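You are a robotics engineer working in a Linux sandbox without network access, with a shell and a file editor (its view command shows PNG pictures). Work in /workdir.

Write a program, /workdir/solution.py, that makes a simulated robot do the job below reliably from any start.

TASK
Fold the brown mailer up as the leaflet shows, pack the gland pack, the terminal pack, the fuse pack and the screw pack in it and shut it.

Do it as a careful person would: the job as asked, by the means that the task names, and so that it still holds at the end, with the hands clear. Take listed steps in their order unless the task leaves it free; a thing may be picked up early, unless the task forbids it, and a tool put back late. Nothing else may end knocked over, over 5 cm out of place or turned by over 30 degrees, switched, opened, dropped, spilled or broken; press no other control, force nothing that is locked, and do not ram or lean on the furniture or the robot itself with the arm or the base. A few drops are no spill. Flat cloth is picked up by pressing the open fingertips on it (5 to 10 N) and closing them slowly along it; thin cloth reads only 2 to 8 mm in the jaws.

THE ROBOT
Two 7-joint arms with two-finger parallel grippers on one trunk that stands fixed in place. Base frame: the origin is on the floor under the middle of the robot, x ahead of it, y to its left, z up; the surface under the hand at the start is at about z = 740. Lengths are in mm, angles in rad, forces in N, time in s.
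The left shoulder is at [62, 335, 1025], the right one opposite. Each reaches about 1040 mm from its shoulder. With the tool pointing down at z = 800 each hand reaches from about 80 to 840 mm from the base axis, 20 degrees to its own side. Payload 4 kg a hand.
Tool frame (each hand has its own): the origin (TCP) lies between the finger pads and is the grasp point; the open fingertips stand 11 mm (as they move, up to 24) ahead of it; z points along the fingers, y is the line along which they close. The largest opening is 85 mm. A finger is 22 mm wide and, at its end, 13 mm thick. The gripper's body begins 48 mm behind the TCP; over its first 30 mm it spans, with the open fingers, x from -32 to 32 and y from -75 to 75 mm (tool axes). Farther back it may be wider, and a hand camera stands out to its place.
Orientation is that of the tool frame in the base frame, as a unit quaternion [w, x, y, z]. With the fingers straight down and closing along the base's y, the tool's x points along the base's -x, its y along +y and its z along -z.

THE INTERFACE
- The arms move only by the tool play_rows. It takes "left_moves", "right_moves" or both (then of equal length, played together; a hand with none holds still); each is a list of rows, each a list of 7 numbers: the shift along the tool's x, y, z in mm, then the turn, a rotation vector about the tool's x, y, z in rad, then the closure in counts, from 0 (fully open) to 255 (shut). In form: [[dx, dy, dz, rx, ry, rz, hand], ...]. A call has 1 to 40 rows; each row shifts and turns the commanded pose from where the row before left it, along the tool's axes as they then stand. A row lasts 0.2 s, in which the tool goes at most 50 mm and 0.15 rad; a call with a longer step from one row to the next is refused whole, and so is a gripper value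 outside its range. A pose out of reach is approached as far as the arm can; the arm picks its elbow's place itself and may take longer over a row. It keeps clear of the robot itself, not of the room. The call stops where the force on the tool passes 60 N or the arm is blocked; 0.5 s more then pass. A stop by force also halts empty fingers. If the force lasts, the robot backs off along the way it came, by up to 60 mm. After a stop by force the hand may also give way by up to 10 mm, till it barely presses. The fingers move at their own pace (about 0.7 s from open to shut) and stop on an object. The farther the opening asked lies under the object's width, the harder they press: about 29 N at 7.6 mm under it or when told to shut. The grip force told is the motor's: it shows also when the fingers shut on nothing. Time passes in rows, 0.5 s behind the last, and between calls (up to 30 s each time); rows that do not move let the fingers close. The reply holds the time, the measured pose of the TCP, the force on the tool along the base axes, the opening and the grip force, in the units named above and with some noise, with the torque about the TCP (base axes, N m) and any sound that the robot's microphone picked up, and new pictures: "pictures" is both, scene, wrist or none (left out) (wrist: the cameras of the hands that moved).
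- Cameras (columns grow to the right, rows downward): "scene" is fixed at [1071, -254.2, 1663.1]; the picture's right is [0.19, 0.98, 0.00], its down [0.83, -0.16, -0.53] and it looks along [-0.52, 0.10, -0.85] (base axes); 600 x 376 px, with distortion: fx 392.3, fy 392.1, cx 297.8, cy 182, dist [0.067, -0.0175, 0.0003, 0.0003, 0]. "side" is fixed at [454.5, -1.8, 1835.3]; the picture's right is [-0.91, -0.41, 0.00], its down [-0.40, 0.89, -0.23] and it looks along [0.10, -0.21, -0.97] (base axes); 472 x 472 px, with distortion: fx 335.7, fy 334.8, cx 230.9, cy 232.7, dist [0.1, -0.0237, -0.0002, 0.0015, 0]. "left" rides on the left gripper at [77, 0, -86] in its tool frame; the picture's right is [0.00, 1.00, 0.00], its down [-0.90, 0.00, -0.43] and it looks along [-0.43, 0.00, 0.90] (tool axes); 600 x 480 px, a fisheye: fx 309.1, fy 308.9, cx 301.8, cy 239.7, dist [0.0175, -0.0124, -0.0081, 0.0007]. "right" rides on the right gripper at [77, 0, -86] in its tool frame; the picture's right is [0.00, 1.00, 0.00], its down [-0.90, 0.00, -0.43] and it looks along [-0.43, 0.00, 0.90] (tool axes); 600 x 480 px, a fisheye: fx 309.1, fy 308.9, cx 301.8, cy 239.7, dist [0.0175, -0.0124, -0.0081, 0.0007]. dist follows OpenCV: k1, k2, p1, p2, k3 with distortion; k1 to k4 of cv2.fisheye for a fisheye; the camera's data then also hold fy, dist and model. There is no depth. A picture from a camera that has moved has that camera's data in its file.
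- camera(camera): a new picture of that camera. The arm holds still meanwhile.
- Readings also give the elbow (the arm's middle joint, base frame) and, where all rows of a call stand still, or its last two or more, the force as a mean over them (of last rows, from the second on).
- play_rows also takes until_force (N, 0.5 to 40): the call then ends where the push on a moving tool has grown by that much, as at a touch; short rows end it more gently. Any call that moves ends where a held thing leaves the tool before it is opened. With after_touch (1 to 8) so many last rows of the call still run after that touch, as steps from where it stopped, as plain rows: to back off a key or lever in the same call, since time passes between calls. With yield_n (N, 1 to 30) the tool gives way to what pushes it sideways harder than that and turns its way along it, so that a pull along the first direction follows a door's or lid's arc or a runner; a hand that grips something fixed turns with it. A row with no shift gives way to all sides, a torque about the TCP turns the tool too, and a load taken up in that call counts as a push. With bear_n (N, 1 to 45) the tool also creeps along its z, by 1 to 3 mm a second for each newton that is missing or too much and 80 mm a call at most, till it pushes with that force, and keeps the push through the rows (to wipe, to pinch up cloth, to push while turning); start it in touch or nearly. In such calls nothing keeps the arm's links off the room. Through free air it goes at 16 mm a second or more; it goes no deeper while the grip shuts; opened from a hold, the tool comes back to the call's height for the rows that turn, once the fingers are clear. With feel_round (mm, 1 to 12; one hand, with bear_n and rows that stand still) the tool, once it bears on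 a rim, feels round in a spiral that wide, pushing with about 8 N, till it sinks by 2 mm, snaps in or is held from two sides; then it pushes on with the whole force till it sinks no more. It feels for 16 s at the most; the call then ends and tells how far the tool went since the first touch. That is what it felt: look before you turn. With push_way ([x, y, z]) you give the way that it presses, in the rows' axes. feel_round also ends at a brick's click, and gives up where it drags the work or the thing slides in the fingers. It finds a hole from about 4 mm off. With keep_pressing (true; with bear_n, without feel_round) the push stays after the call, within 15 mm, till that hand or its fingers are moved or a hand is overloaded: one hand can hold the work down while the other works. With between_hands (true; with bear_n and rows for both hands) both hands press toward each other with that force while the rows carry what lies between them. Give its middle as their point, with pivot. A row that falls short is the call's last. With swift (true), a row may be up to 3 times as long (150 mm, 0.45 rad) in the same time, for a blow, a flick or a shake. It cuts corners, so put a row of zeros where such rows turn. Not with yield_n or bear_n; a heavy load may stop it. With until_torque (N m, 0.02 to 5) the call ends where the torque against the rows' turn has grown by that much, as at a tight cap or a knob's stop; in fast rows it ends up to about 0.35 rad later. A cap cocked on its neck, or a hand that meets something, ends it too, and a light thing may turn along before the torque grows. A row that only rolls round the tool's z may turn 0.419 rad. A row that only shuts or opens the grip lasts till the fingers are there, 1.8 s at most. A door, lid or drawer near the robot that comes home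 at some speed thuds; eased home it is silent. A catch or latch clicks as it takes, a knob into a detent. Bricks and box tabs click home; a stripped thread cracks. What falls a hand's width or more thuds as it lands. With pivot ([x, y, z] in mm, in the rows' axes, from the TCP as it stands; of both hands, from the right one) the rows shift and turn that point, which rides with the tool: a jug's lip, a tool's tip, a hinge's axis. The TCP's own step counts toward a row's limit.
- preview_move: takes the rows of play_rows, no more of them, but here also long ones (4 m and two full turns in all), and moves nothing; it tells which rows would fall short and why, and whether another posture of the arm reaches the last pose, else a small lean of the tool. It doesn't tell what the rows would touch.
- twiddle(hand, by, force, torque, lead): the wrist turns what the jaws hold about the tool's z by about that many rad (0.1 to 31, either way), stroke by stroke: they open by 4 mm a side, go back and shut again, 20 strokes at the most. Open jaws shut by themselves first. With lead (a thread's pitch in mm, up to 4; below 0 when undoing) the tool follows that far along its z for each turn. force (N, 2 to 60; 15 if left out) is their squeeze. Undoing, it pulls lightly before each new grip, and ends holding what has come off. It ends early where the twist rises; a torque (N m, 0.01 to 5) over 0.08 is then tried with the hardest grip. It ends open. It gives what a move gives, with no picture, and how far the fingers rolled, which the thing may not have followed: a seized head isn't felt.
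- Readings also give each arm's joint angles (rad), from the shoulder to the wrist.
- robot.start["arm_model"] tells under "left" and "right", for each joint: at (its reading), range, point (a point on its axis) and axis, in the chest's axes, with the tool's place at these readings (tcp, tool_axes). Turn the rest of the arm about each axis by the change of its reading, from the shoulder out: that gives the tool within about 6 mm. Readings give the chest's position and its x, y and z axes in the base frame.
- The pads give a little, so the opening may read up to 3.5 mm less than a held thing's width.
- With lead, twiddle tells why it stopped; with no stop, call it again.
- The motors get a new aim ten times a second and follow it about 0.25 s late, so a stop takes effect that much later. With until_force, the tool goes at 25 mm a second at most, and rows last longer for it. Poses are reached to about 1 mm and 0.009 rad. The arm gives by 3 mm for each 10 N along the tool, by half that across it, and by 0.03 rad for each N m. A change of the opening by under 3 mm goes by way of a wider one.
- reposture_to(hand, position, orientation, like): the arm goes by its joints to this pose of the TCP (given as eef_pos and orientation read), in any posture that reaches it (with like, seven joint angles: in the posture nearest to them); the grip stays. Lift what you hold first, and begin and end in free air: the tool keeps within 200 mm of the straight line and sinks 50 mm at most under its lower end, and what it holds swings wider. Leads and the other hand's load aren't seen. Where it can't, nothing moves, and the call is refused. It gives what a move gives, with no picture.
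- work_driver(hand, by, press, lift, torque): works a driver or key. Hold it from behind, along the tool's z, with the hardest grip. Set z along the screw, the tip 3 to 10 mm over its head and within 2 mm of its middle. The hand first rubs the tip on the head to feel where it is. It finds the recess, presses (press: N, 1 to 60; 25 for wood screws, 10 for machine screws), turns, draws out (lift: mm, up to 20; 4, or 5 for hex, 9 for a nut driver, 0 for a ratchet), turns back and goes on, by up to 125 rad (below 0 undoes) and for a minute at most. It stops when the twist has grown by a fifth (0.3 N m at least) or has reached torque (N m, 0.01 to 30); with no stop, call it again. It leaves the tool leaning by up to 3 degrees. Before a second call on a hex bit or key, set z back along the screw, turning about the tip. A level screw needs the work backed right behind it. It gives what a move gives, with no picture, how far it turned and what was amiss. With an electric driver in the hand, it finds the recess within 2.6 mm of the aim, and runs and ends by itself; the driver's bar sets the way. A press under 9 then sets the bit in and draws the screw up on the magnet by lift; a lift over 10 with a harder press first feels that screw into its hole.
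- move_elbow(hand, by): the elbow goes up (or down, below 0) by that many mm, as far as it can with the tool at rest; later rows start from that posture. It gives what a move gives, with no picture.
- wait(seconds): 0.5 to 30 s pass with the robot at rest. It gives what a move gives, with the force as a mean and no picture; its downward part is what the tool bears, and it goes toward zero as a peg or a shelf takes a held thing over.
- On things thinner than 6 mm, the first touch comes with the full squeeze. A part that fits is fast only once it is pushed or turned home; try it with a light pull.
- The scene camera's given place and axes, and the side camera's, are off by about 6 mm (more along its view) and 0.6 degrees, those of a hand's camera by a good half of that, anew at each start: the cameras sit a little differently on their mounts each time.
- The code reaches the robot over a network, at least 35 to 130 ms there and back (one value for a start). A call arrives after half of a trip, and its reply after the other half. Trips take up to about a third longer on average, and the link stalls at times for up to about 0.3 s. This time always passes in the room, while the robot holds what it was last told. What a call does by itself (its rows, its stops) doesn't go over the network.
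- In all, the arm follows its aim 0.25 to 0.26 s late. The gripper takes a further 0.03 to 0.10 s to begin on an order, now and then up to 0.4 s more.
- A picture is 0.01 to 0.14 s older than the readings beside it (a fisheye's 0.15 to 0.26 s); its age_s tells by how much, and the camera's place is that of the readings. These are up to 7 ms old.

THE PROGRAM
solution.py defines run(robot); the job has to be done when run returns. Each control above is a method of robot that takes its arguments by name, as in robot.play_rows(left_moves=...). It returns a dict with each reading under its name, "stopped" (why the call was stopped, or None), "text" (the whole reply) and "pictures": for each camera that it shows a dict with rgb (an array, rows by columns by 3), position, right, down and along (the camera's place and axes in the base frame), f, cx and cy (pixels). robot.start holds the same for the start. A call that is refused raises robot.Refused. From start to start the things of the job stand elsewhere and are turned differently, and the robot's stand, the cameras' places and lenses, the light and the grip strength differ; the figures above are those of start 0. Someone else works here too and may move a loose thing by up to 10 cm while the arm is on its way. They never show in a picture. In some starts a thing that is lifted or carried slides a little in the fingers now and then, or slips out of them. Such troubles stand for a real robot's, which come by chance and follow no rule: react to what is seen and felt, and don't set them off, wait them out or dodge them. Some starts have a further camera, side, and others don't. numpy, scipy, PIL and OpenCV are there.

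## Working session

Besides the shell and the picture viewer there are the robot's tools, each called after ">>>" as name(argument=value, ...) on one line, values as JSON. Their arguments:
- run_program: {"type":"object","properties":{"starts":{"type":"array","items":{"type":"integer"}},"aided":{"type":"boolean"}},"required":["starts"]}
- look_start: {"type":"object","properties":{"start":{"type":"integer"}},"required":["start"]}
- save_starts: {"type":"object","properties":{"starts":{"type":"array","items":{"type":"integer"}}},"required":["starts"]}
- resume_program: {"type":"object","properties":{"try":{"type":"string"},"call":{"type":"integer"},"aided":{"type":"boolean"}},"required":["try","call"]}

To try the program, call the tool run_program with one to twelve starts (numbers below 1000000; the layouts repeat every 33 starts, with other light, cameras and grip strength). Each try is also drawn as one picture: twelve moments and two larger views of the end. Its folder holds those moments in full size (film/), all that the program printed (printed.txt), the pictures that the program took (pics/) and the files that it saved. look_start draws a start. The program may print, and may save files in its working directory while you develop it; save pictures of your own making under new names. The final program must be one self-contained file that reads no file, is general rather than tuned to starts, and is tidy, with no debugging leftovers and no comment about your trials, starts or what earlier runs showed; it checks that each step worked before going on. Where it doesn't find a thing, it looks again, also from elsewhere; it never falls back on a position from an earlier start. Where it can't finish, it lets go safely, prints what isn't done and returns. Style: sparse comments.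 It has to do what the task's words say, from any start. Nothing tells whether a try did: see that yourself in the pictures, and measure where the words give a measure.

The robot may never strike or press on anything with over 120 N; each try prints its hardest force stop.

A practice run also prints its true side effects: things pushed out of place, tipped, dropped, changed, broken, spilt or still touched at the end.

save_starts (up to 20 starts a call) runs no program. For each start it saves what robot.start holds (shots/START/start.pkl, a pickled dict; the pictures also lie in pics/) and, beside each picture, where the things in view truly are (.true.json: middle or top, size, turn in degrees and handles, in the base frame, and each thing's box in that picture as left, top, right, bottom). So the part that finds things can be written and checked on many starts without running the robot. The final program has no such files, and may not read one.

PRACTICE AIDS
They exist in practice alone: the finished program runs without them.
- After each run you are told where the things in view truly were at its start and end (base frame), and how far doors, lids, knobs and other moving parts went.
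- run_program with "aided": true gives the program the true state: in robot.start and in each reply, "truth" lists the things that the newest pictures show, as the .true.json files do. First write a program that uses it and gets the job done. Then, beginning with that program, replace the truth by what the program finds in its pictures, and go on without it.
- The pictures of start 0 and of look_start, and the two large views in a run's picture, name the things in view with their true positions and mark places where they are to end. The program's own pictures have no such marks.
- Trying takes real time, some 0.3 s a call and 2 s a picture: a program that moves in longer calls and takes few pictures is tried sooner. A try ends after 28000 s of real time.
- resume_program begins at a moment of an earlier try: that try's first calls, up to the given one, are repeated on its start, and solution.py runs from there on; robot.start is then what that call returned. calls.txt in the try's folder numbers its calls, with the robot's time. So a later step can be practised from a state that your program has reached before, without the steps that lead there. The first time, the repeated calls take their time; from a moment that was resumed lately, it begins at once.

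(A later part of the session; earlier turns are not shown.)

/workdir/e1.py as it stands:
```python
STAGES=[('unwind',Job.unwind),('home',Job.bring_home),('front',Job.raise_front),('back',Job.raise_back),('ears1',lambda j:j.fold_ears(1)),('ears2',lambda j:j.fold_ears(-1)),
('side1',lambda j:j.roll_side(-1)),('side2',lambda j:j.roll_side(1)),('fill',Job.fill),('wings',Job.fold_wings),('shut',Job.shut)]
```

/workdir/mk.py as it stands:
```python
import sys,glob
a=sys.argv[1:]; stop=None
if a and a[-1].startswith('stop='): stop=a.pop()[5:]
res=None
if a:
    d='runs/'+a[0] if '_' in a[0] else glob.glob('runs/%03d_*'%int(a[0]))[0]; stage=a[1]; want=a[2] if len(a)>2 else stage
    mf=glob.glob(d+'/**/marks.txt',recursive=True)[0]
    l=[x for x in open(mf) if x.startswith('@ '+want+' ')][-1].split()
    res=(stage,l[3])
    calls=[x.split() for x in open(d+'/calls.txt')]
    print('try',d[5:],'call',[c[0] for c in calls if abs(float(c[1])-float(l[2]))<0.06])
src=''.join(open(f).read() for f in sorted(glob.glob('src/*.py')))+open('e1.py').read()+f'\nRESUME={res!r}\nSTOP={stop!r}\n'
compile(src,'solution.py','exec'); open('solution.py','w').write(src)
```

```bash
cd /workdir && ls && wc -l src/*.py e1.py mk.py
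```

```text
cam.py
dev.py
e1.py
e_main.py
fitc.py
geo.py
kin.py
lib.py
lib0.py
mk.py
pics
runs
sheet.py
shots
solution.py
src
src_059
src_067
start0
t10.py
t11.py
t12.py
t13.py
t2.py
t3.py
t4.py
t5.py
t6.py
t7.py
t8.py
t9.py
tr.py
v
  128 src/a_core.py
  303 src/b_see.py
  296 src/c_fold.py
   64 src/d_pack.py
  347 src/e_job.py
   60 src/z_dev.py
    2 e1.py
   13 mk.py
 1213 total
```

```bash
cd /workdir && cat src/a_core.py src/c_fold.py
```

```text
import re
from contextlib import suppress

import cv2
import numpy as np
from scipy.spatial import cKDTree
from scipy.spatial.distance import cdist
from scipy.spatial.transform import Rotation

HANDS, SIDES = ("left", "right"), (1, -1)
TABLE = 740.0
OPEN, SHUT = 0, 255


class Trouble(Exception):
    pass


def cs(deg):
    return np.cos(np.radians(deg)), np.sin(np.radians(deg))


def wrap(deg, period=360):
    return (deg + period / 2) % period - period / 2


def rot(axis, deg):
    return Rotation.from_rotvec(np.array(axis, float) * np.radians(deg)).as_matrix()


def rz(deg):
    return rot([0, 0, 1], deg)


def tool(az, lean=0, toward=0):
    """Fingers down with the camera at azimuth az, then the body leaned toward an azimuth."""
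    c, s = cs(toward)
    return rot([-s, c, 0], lean) @ rz(az) @ np.diag([1.0, -1, -1])


class Arms:
    """Moves the hands through poses in the base frame and keeps track of what they were told."""

    def __init__(self, robot):
        self.robot, self.last = robot, robot.start
        self.model = robot.start.get("arm_model")
        self.aim = {h: self.pose(h) for h in HANDS}
        self.grip = {h: OPEN for h in HANDS}

    def pose(self, hand):
        w, x, y, z = self.last[hand + "_orientation"]
        return np.array(self.last[hand + "_eef_pos"], float), Rotation.from_quat([x, y, z, w]).as_matrix()

    def force(self, hand):
        return np.array(self.last.get(hand + "_mean force", self.last[hand + "_contact_force"]), float)

    def opening(self, hand):
        return self.last[hand + "_opening"]

    def move(self, paths, step=45, turn=0.145, hold=0, carrying=False, **options):
        """paths: for each hand a list of (position, rotation[, grip]); the hands keep in step."""
        now = {h: (*self.aim[h], self.grip[h]) for h in paths}
        plan = []
        for i in range(max(map(len, paths.values()))):
            legs, count = {}, 1
            for h, path in paths.items():
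                p, R, *grip = path[min(i, len(path) - 1)]
                shift, spin = p - now[h][0], Rotation.from_matrix(now[h][1].T @ R).as_rotvec()
                legs[h] = shift, spin, int(grip[0]) if grip else now[h][2]
                count = max(count, np.linalg.norm(shift) / step, np.linalg.norm(spin) / turn)
            count = int(np.ceil(count))
            for _ in range(count):
                now = {h: (now[h][0] + shift / count, now[h][1] @ Rotation.from_rotvec(spin / count).as_matrix(), grip)
                       for h, (shift, spin, grip) in legs.items()}
                plan.append(now)
        plan += [now] * hold
        while plan:
            part, plan = plan[:40], plan[40:]
            self.last = self.robot.play_rows(**{h + "_moves": self.rows(h, part) for h in paths}, **options)
            stopped, meant = self.last["stopped"], dict(self.aim)
            done = min(len(part), int(re.search(r"row (\d+)|$", stopped).group(1) or 1)) if stopped else len(part)
            for h, (p, R, grip) in part[done - 1].items():
                self.aim[h], self.grip[h] = (p, R), grip
            if stopped:
                self.aim = {h: self.pose(h) for h in HANDS}
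                if carrying or "left the tool" not in stopped:
                    raise Trouble(stopped)
                rest = part[done - 1:] + plan
                return self.move({h: [row[h] for row in rest] if h in paths else [meant[h]] for h in HANDS}, 49, 0.149, **options)
            for h in paths:
                (p, R), (want_p, want_R), load = self.pose(h), self.aim[h], np.linalg.norm(self.force(h))
                miss, twist = np.linalg.norm(p - want_p), np.degrees(Rotation.from_matrix(R.T @ want_R).magnitude())
                if miss > 15 + 0.9 * load or twist > 4 + 0.3 * load:
                    self.aim.update({h: self.pose(h) for h in paths})
                    raise Trouble(f"the {h} hand fell short by {miss:.0f} mm and {twist:.0f} degrees")
                if load < 1.5 and not plan:
                    self.aim[h] = p, R

    def rows(self, hand, plan):
        rows, (p, R) = [], self.aim[hand]
        for next_p, next_R, grip in (row[hand] for row in plan):
            rows.append([*map(float, R.T @ (next_p - p)), *map(float, Rotation.from_matrix(R.T @ next_R).as_rotvec()), grip])
            p, R = next_p, next_R
        return rows

    def go(self, hand, *path, **options):
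        self.move({hand: list(path)}, **options)

    def wait(self, seconds):
        self.last = self.robot.wait(seconds=seconds)

    def raise_elbows(self):
        for h in HANDS:
            self.last = self.robot.move_elbow(hand=h, by=200)

    def give(self, hand, force, R):
        """How far the hand yields to a force on it."""
        m = self.model[hand]
        frame, origin, points, axes = np.eye(3), np.zeros(3), [], []
        turns = np.array(self.last[hand + "_joint angles"]) - m["at"]
        for point, axis, q in zip(np.array(m["point"]), np.array(m["axis"]), turns):
            points.append(frame @ point + origin)
            axes.append(frame @ axis)
            step = Rotation.from_rotvec(axis * q).as_matrix()
            origin, frame = origin + frame @ (point - step @ point), frame @ step
        J = np.cross(axes, frame @ m["tcp"] + origin - points)
        soft = np.array([0.67] * 4 + [2.85] * 3) * 1e-6
        return J.T @ (soft * (J @ force)) + 0.14 * force + 0.24 * R[:, 2] * (R[:, 2] @ force)


HAND = {1: "left", -1: "right"}
FRONT, BACK, OUT, IN = -90, 90, 0, 180
TIP, OPEN_TIP = 24.0, 11.0
SWING = 40


def counts(width):
    return round(255 * (1 - width / 85))


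def tip(width):
    return TIP - (TIP - OPEN_TIP) * (width / 85) ** 2.3


class Folder:
    """Works on the mailer in its own frame: u along its length, v toward the lid, z up from the table.
    Side +1 is the left hand's; places and azimuths are written for it and mirrored for side -1."""

    def __init__(self, arms):
        self.arms = arms
        self.centre, self.yaw = np.array([510.0, 0, TABLE]), 90.0

    def pose(self, side, point, az=FRONT, lean=0, toward=OUT, of=(0, 0, TIP), push=None):
        """The pose that has the tool's point `of` at `point` while it pushes with a force."""
        Q, mirror = rz(self.yaw), np.array([side, 1.0, 1])
        if side < 0:
            az, toward = 180 - az, 180 - toward
        R = Q @ tool(az, lean, toward)
        p = self.centre + Q @ (mirror * point) - R @ (np.array([1.0, side, 1]) * of)
        if push is not None:
            p = p + self.arms.give(HAND[side], Q @ (mirror * push), R)
        return p, R

    def felt(self, side):
        return np.array([side, 1.0, 1]) * (rz(self.yaw).T @ self.arms.force(HAND[side]))

    def where(self, side, of=(0, 0, TIP)):
        p, R = self.arms.pose(HAND[side])
        return np.array([side, 1.0, 1]) * (rz(self.yaw).T @ (p + R @ (np.array([1.0, side, 1]) * of) - self.centre))

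    def go(self, side, *path, **options):
        self.arms.move({HAND[side]: list(path)}, **options)

    def press(self, side, u, v, force, **how):
        self.go(side, self.pose(side, (u, v, 8), **how))
        self.go(side, self.pose(side, (u, v, 3), push=(0, 0, -force), **how), step=8, hold=2)

    def unpress(self, side, u, v, height, **how):
        self.go(side, self.pose(side, (u, v, 5), **how), self.pose(side, (u, v, height), **how))

    def front_wall(self, top):
        s, toe, u = 1, (-11, 0, TIP), 28
        hold = dict(lean=28, of=(0, 6.3, TIP))

        def edge(a, u, drop, force=0, lean=0):
            c, n = cs(a)
            return self.pose(s, (u, -64 - 63.2 * c - 1.5 * n, 1.5 + 63.2 * n - 1.5 * c - drop), lean=lean, of=toe,
                             push=(0, force * c, force * (0.25 * c - n) * (a > 0)))

        def face(a, u, lean):
            c, n = cs(a)
            return self.pose(s, (u, -64 - 48 * c - 1.5 * n, 1.5 + 48 * n - 1.5 * c), lean=lean, of=toe)

        self.arms.move({HAND[-s]: [self.pose(-s, (25, 32, 40), **hold) + (SHUT,)],
                        HAND[s]: [self.pose(s, (u, -135, 40), of=toe) + (SHUT,)]})
        self.press(-s, 25, 32, 35, **hold)
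        self.go(s, self.pose(s, (u, -132, 6), of=toe), self.pose(s, (u, -131, -1), of=toe), step=20)
        self.go(s, edge(0, u, 1.5, 14), step=4); self.show("push")
        self.go(s, *[edge(a, u, 1.5, 14) for a in (3, 6, 9, 13, 17, 21, 25, 29)]); self.show("lift1")
        self.go(s, edge(27, u, 1.5, 2), self.pose(s, (u, -133, 24), of=toe), self.pose(s, (u, -131, 0), of=toe), step=20); self.show("rel")
        self.go(s, edge(0, u, 1.5, 12), step=4)
        self.go(s, *[edge(a, u, d, f) for a, d, f in ((9, 7, 12), (15, 7, 12), (21, 7, 12), (28, 7, 12), (35, 7, 12), (42, 7, 11), (48, 10, 7), (55, 12, 4))]); self.show("lift2")
        self.go(s, edge(62, 40, 12, 3), edge(70, 55, 12, 3), edge(80, 70, 12, 3), face(90, 75, 0), *[face(a, 75, min(12, (a - 90) / 3)) for a in range(100, top + 1, 10)], hold=2); self.show("top")
        self.arms.wait(5)
        self.go(s, *[face(a, 75, 12) for a in range(top - 15, 60, -15)], self.pose(s, (75, -110, 90), lean=12, of=toe)); self.show("away")
        self.unpress(-s, 25, 32, 110, **hold)

    def hold_flap(self, side):
        how = dict(az=OUT, lean=20, of=(11, 0, OPEN_TIP))
        self.go(side, self.pose(side, (215, 0, 100), **how) + (OPEN,))
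        self.press(side, 215, 0, 32, **how)

    def free_flap(self, side):
        self.unpress(side, 215, 0, 100, az=OUT, lean=20, of=(11, 0, OPEN_TIP))

    def back_wall(self, top):
        s, toe, u = 1, (11, 0, TIP), -40

        def edge(a, force, back=0, up=0):
            """The finger's side takes the tuck flap's edge, which overhangs the table, 20 mm from its tip."""
            c, n = cs(a)
            return self.pose(s, (u, 64 + 244 * c + 1.5 * n + back, 244 * n + up), lean=np.interp(a, (15, 45), (20, 0)), toward=BACK,
                             of=(11, 0, TIP - 20), push=(0, -force * c, -force * n))

        def face(a, r=215):
            c, n = cs(a)
            return self.pose(s, (u, 64 + r * c + 1.5 * n, 1.5 + r * n - 1.5 * c), of=toe)

        self.hold_flap(-s)
        self.go(s, self.pose(s, (150, 200, 270), of=toe) + (SHUT,), edge(0, 0, 14, 120), edge(0, 0, 14, 24))
        self.go(s, edge(0, 0, 5), edge(0, 3), step=6); self.show("push")
        self.go(s, *[edge(a, 3) for a in range(3, 16, 3)]); self.show("15")
        self.go(s, *[edge(a, 3) for a in range(20, 46, 5)]); self.show("45")
        self.go(s, *[edge(a, 0) for a in range(50, 81, 6)], face(90))
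        self.go(s, *[face(a) for a in range(96, 133, 6)], face(134, 170), face(131, 110), face(127, 60), face(127, 48), *[face(a, 48) for a in range(135, top + 1, 5)], hold=2); self.show("top")
        self.arms.wait(15); self.show("dwell")
        self.go(s, face(140, 48), face(125, 48), face(124, 110), face(124, 215), *[face(a) for a in range(116, 89, -8)], edge(80, 0), edge(70, 0), self.pose(s, (210, 170, 215))); self.show("away")
        self.free_flap(-s)

    def at_ear(self, s, end, a, z=None, out=0):
        """The fingertip low on an ear's outer face, with the hand leaned away from it."""
        c, n = cs(a)
        az, tilt = FRONT, 26 * np.array([n, end * c])
        z = z or np.interp(a, (10, 40), (15, 24 if end < 0 else 16))
        if end > 0:
            az = np.interp(a, (0, 80), (OUT, FRONT))
            tilt = tilt * 0.65 + [np.interp(a, (-30, 20, 120), (48, 33, 0)), np.interp(a, (20, 70, 150), (0, -12, 0))]
        else:
            tilt[1] = np.clip(tilt[1], -12, 6)
        off = 1.5 + 10 * np.abs(cs(az + end * a)).sum()
        point = 100 + (45 + out) * c + off * n, end * (64.5 - (45 + out) * n + off * c), z
        return self.pose(s, point, az=az, lean=np.hypot(*tilt), toward=np.degrees(np.arctan2(tilt[1], tilt[0])))

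    def ears(self, s, top):
        def fold(end, first):
            self.go(s, *[self.at_ear(s, end, a) for a in range(first, top + 1, 10)])
            self.arms.wait(6); self.show("ear")

        self.go(s, self.pose(s, (215, 130, 130), az=OUT, lean=35) + (SHUT,), self.pose(s, (170, 120, 40), az=OUT, lean=35))
        fold(1, -30)
        self.go(s, self.at_ear(s, 1, 145), self.at_ear(s, 1, 130), self.at_ear(s, 1, 125, out=35), self.at_ear(s, 1, 125, 85, out=35)); self.show("back ear")
        self.go(s, self.pose(s, (150, -40, 90), lean=15), self.at_ear(s, -1, -40, 80))
        fold(-1, -40)
        self.go(s, *[self.at_ear(s, -1, a) for a in range(top - 15, 70, -15)], self.at_ear(s, -1, 80, 90)); self.show("ears")

    def behind_wing(self, s, u, v, z=135):
        return self.pose(s, (u, v, z), az=OUT, lean=45) + (SHUT,)

    def prop_back(self, s):
        """Pushes the back wall upright by the lid's wing."""
        self.go(s, self.behind_wing(s, 190, 0, 120), self.behind_wing(s, 190, 145), self.behind_wing(s, 136, 145))
        self.go(s, self.behind_wing(s, 136, 66), step=12, hold=3); self.show("nudge")

    def free_back(self, s):
        self.go(s, self.behind_wing(s, 136, 100), self.behind_wing(s, 200, 100), step=20); self.show("nudged")

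    def on_front(self, s, z=32, force=0):
        """Astride the front wall, which then leans out by three degrees."""
        return self.pose(s, (42, -62.5 - 1.5 - 0.052 * z, z), az=OUT, lean=20.2, toward=-8.5, push=(0, 0, -force))

    def hold_front(self, s):
        self.go(s, self.on_front(s, 95) + (counts(45),))
        self.go(s, self.on_front(s), step=25)
        self.go(s, self.on_front(s) + (SHUT,), hold=4)
        self.go(s, self.on_front(s, force=12), step=3); self.show("pinch")

    def free_front(self, s):
        self.go(s, self.on_front(s))
        self.go(s, self.on_front(s) + (counts(35),), hold=2)
        self.go(s, self.on_front(s, 95), self.pose(s, (190, -50, 130), az=OUT, lean=15))

    def astride(self, s, u, z, width, lean=0, v=0, force=0):
        """The inner fingertip at u, the outer one beyond the side wall."""
        return self.pose(s, (u, v, z), lean=lean, toward=FRONT, of=(0, width / 2, tip(width)), push=(0, 0, -force)) + (counts(width),)

    def tipped(self, s, deg):
        """The hand on the front wall, with the mailer tipped about the foot of this hand's side wall."""
        (p, R), Q = self.on_front(s), rz(self.yaw)
        turn, pivot = rot(s * Q[:, 1], deg), self.centre + s * 103.2 * Q[:, 0]
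        return pivot + turn @ (p - pivot), turn @ R

    def side_wall(self, s):
        gap = 54

        def under(a, back=0):
            """The fingers' side touches the flap's edge, 20 mm from their tip."""
            c, n = cs(a)
            az, width = np.interp(a, (54, 86), (OUT, FRONT)), np.interp(a, (78, 94), (0, gap))
            off = np.abs(cs(az)) @ (11, 11) + width / 2
            lean, overlap = np.interp(a, (14, 54), (45, 0)), np.interp(a, (54, 94), (20, 26))
            p, R = self.pose(s, (104.7 + 130 * c + off * cs(lean)[0] + back, 0, 130 * n - off * cs(lean)[1]), az=az, lean=lean, of=(0, 0, tip(width) - overlap))
            return p, R, counts(width)

        def over(b):
            c, n = cs(b)
            r = np.interp(b, (10, 90), (39, 36))
            return self.astride(s, 103.2 - r * n + 7 * c, 65 + r * c + 1.5 * n, gap)

        self.go(s, self.pose(s, (290, 0, 80), az=OUT, lean=45) + (SHUT,), under(14, 22))
        self.go(-s, self.tipped(-s, 4), self.tipped(-s, 8), turn=0.04); self.show("tipped")
        self.go(s, under(14), step=20)
        self.go(-s, self.tipped(-s, 4), self.on_front(-s), self.on_front(-s, force=12), turn=0.04); self.show("under")
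        self.go(s, *[under(a) for a in range(18, 55, 4)]); self.show("54")
        self.go(s, *[under(a) for a in range(58, 95, 4)]); self.show("94")
        self.go(s, *[over(b) for b in range(15, 46, 10)]); self.show("45")
        self.go(s, *[over(b) for b in range(60, 91, 15)]); self.show("90")

    def lock_side(self, s):
        self.go(s, *[self.astride(s, *at) for at in ((60, 60, 54), (64, 50, 50), (69, 40, 44), (71, 28, 39), (71, 18, 38), (71, 9, 38))], step=8); self.show("down")
        self.go(s, *[self.astride(s, *at) for at in ((77, 9, 30), (83, 10, 23), (88, 11, 17), (92, 12, 12), (94, 13, 8))], hold=2); self.show("closed %.1f" % self.arms.opening(HAND[s]))
        self.go(s, self.astride(s, 95.7, 13, 9)[:2] + (SHUT,), hold=2); self.show("shut %.1f" % self.arms.opening(HAND[s]))
        self.go(s, self.astride(s, 95.7, 12, 9, force=14)[:2] + (SHUT,), step=3, hold=1); self.show("push %.1f" % self.arms.opening(HAND[s]))
        self.go(s, self.astride(s, 89, 8, 22), hold=3); self.show("open")
        self.go(s, self.astride(s, 89, 85, 22))

    def seat_side(self, s):
        self.go(s, self.pose(s, (99, 0, 100)) + (SHUT,), hold=2)
        self.go(s, self.pose(s, (99, 0, 71)), step=8)
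        self.go(s, self.pose(s, (99, 0, 66), push=(0, 0, -32)), step=4, hold=2); self.show("pressed")
        self.go(s, self.pose(s, (99, 0, 100))); self.show("off")

    def on_wing(self, s, fold, shut, back=0, shift=(0, 0, 0), upright=0):
        """Holds a wing by its upper edge, folded by an angle, with the lid swung forward by another."""
        turn = rot([1, 0, 0], shut) @ rz(-fold)
        R = rot([1, 0, 0], -upright) @ turn @ tool(OUT)
        p = np.array([92, 66, 64.3]) + turn @ (44, 0, 78) + shift - (TIP + back) * R[:, 2]
        Q, mirror = rz(self.yaw), np.diag([s, 1.0, 1])
        return self.centre + Q @ mirror @ p, Q @ mirror @ R @ np.diag([1.0, s, 1])

    def both(self, path, **options):
        self.arms.move({HAND[s]: path(s) for s in (1, -1)}, **options)

    def wings(self):
        self.both(lambda s: [self.on_wing(s, 0, 0, 70) + (counts(45),)])
        self.both(lambda s: [self.on_wing(s, 0, 0)], step=25)
        self.both(lambda s: [self.on_wing(s, 0, 0) + (SHUT,)], hold=4); self.show("grip")
        self.centre[0] = 470
        self.both(lambda s: [self.on_wing(s, 0, 0)], step=12); self.show("drawn")
        self.both(lambda s: [self.on_wing(s, a, 0) for a in range(7, 96, 8)], hold=1); self.show("folded")
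        self.both(lambda s: [self.on_wing(s, 95, a) for a in np.linspace(0, SWING, 9)[1:]] + [self.on_wing(s, 88, SWING)]); self.show("swung")

    def free_wing(self, s):
        self.go(s, self.on_wing(s, 88, SWING) + (counts(14),), hold=3); self.show("let go")
        self.go(s, self.on_wing(s, 88, SWING, shift=(0, -40, 6), upright=11), step=15)
        self.go(s, self.on_wing(s, 88, SWING, shift=(100, -40, 25), upright=25)); self.show("aside")

    def on_lid(self, s, shut, off=0):
        c, n = cs(shut)
        return self.pose(s, (55, 66 - 105 * n + (1.5 + off) * c, 64.3 + 105 * c + (1.5 + off) * n), lean=12, of=(11, 0, TIP)) + (SHUT,)

    def on_side(self, s, z=66, force=0):
        return self.pose(s, (99.5, 0, z), az=OUT, lean=25, of=(-11, 0, OPEN_TIP), push=(0, 0, -force)) + (OPEN,)

    def lower_lid(self, s):
        self.free_wing(s)
        self.go(s, self.pose(s, (190, 30, 185), lean=12) + (SHUT,), self.on_lid(s, SWING, 40), self.on_lid(s, SWING, 8))
        self.go(s, self.on_lid(s, SWING, -2), step=5, hold=1); self.show("on lid")
        self.free_wing(-s)
        self.go(-s, self.pose(-s, (190, 0, 110), az=OUT, lean=25) + (OPEN,), self.on_side(-s, 85), self.on_side(-s, 70))
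        self.go(-s, self.on_side(-s, force=36), step=5, hold=1); self.show("held")
        self.go(s, *[self.on_lid(s, a) for a in range(SWING + 6, 90, 6)], hold=1); self.show("down")
        self.go(s, *[self.on_lid(s, a) for a in range(82, 30, -8)], self.on_lid(s, 34, 30)); self.show("up")

    def at_tuck(self, s, v, z, push=None, lean=12):
        return self.pose(s, (-20, v, z), lean=lean, toward=FRONT, of=(-11, 0, TIP), push=push)

    def tuck(self, s):
        def face(shut, fold, force=0, r=45):
            (c, n), (c2, n2) = cs(shut), cs(shut + fold)
            off = np.interp(shut + fold, (45, 102), (11, 1.5))
            return self.at_tuck(s, 66 - 124.7 * n - r * n2 + off * c2, 64.3 + 124.7 * c + r * c2 + off * n2, (0, -force * c2, -force * n2))

        def edge(v, z, force=4.5, overlap=14, lean=12):
            return self.at_tuck(s, v - 1.5 + np.tan(np.radians(lean)) * overlap, z - overlap, (0, force, 0), lean)

        self.go(s, self.at_tuck(s, 0, 225) + (SHUT,), face(40, 0))
        self.go(s, *[face(a, 0) for a in range(45, 88, 7)]); self.show("down")
        self.go(s, *[face(87, a, 4) for a in (12, 24, 34, 42, 50)], step=8); self.show("50")
        self.go(s, face(87, 50, 3, 57), edge(-97, 29, 3, 6), edge(-97, 29), step=6); self.show("edge")
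        self.go(s, edge(-90, 42), edge(-82, 62), edge(-77, 88), step=7); self.show("up")
        self.go(s, edge(-55, 88, lean=17), edge(-28, 86, 3.5, lean=22), step=7); self.show("over")
        self.arms.wait(3); self.show("dwell")
        self.go(s, edge(-55, 87, 1, lean=18), edge(-75, 88, 0), edge(-100, 95, 0, lean=5), step=9); self.show("free")

    def tuck_in(self, s):
        def at(v, z, lean=25, force=0):
            return self.pose(s, (-20, v, z), az=OUT, lean=lean, toward=FRONT, of=(0, 25, tip(50)), push=(0, force, 0)) + (counts(50),)

        self.go(s, self.at_tuck(s, -100, 150, lean=0), self.at_tuck(s, -45, 180, lean=0), at(-66, 172, 0), at(-68, 145, 17))
        self.go(s, at(-62, 122), step=14); self.show("near")
        self.go(s, at(-43, 102, force=2), step=6); self.show("face")
        self.go(s, at(-47, 88, force=2), at(-51, 74, force=2), step=5); self.show("in")
        self.go(s, at(-54, 71, 8, 2), turn=0.06, hold=1); self.show("deep")
        self.go(s, at(-66, 72, 8), at(-66, 130, 0), step=12); self.show("off")

    def press_lid(self, s):
        def at(v, z, force=0):
            return self.pose(s, (-10, v, z), az=OUT, push=(0, 0, -force)) + (SHUT,)

        self.go(s, at(-40, 130), hold=2)
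        self.go(s, at(-42, 92), at(-44, 70), step=9); self.show("near")
        self.go(s, at(-44, 66.5, 2), step=4, hold=4); self.show("pressed")
        self.go(s, at(-44, 70), at(-44, 130)); self.show("off")
        self.go(-s, self.on_side(-s), self.on_side(-s, 110)); self.show("end")
```

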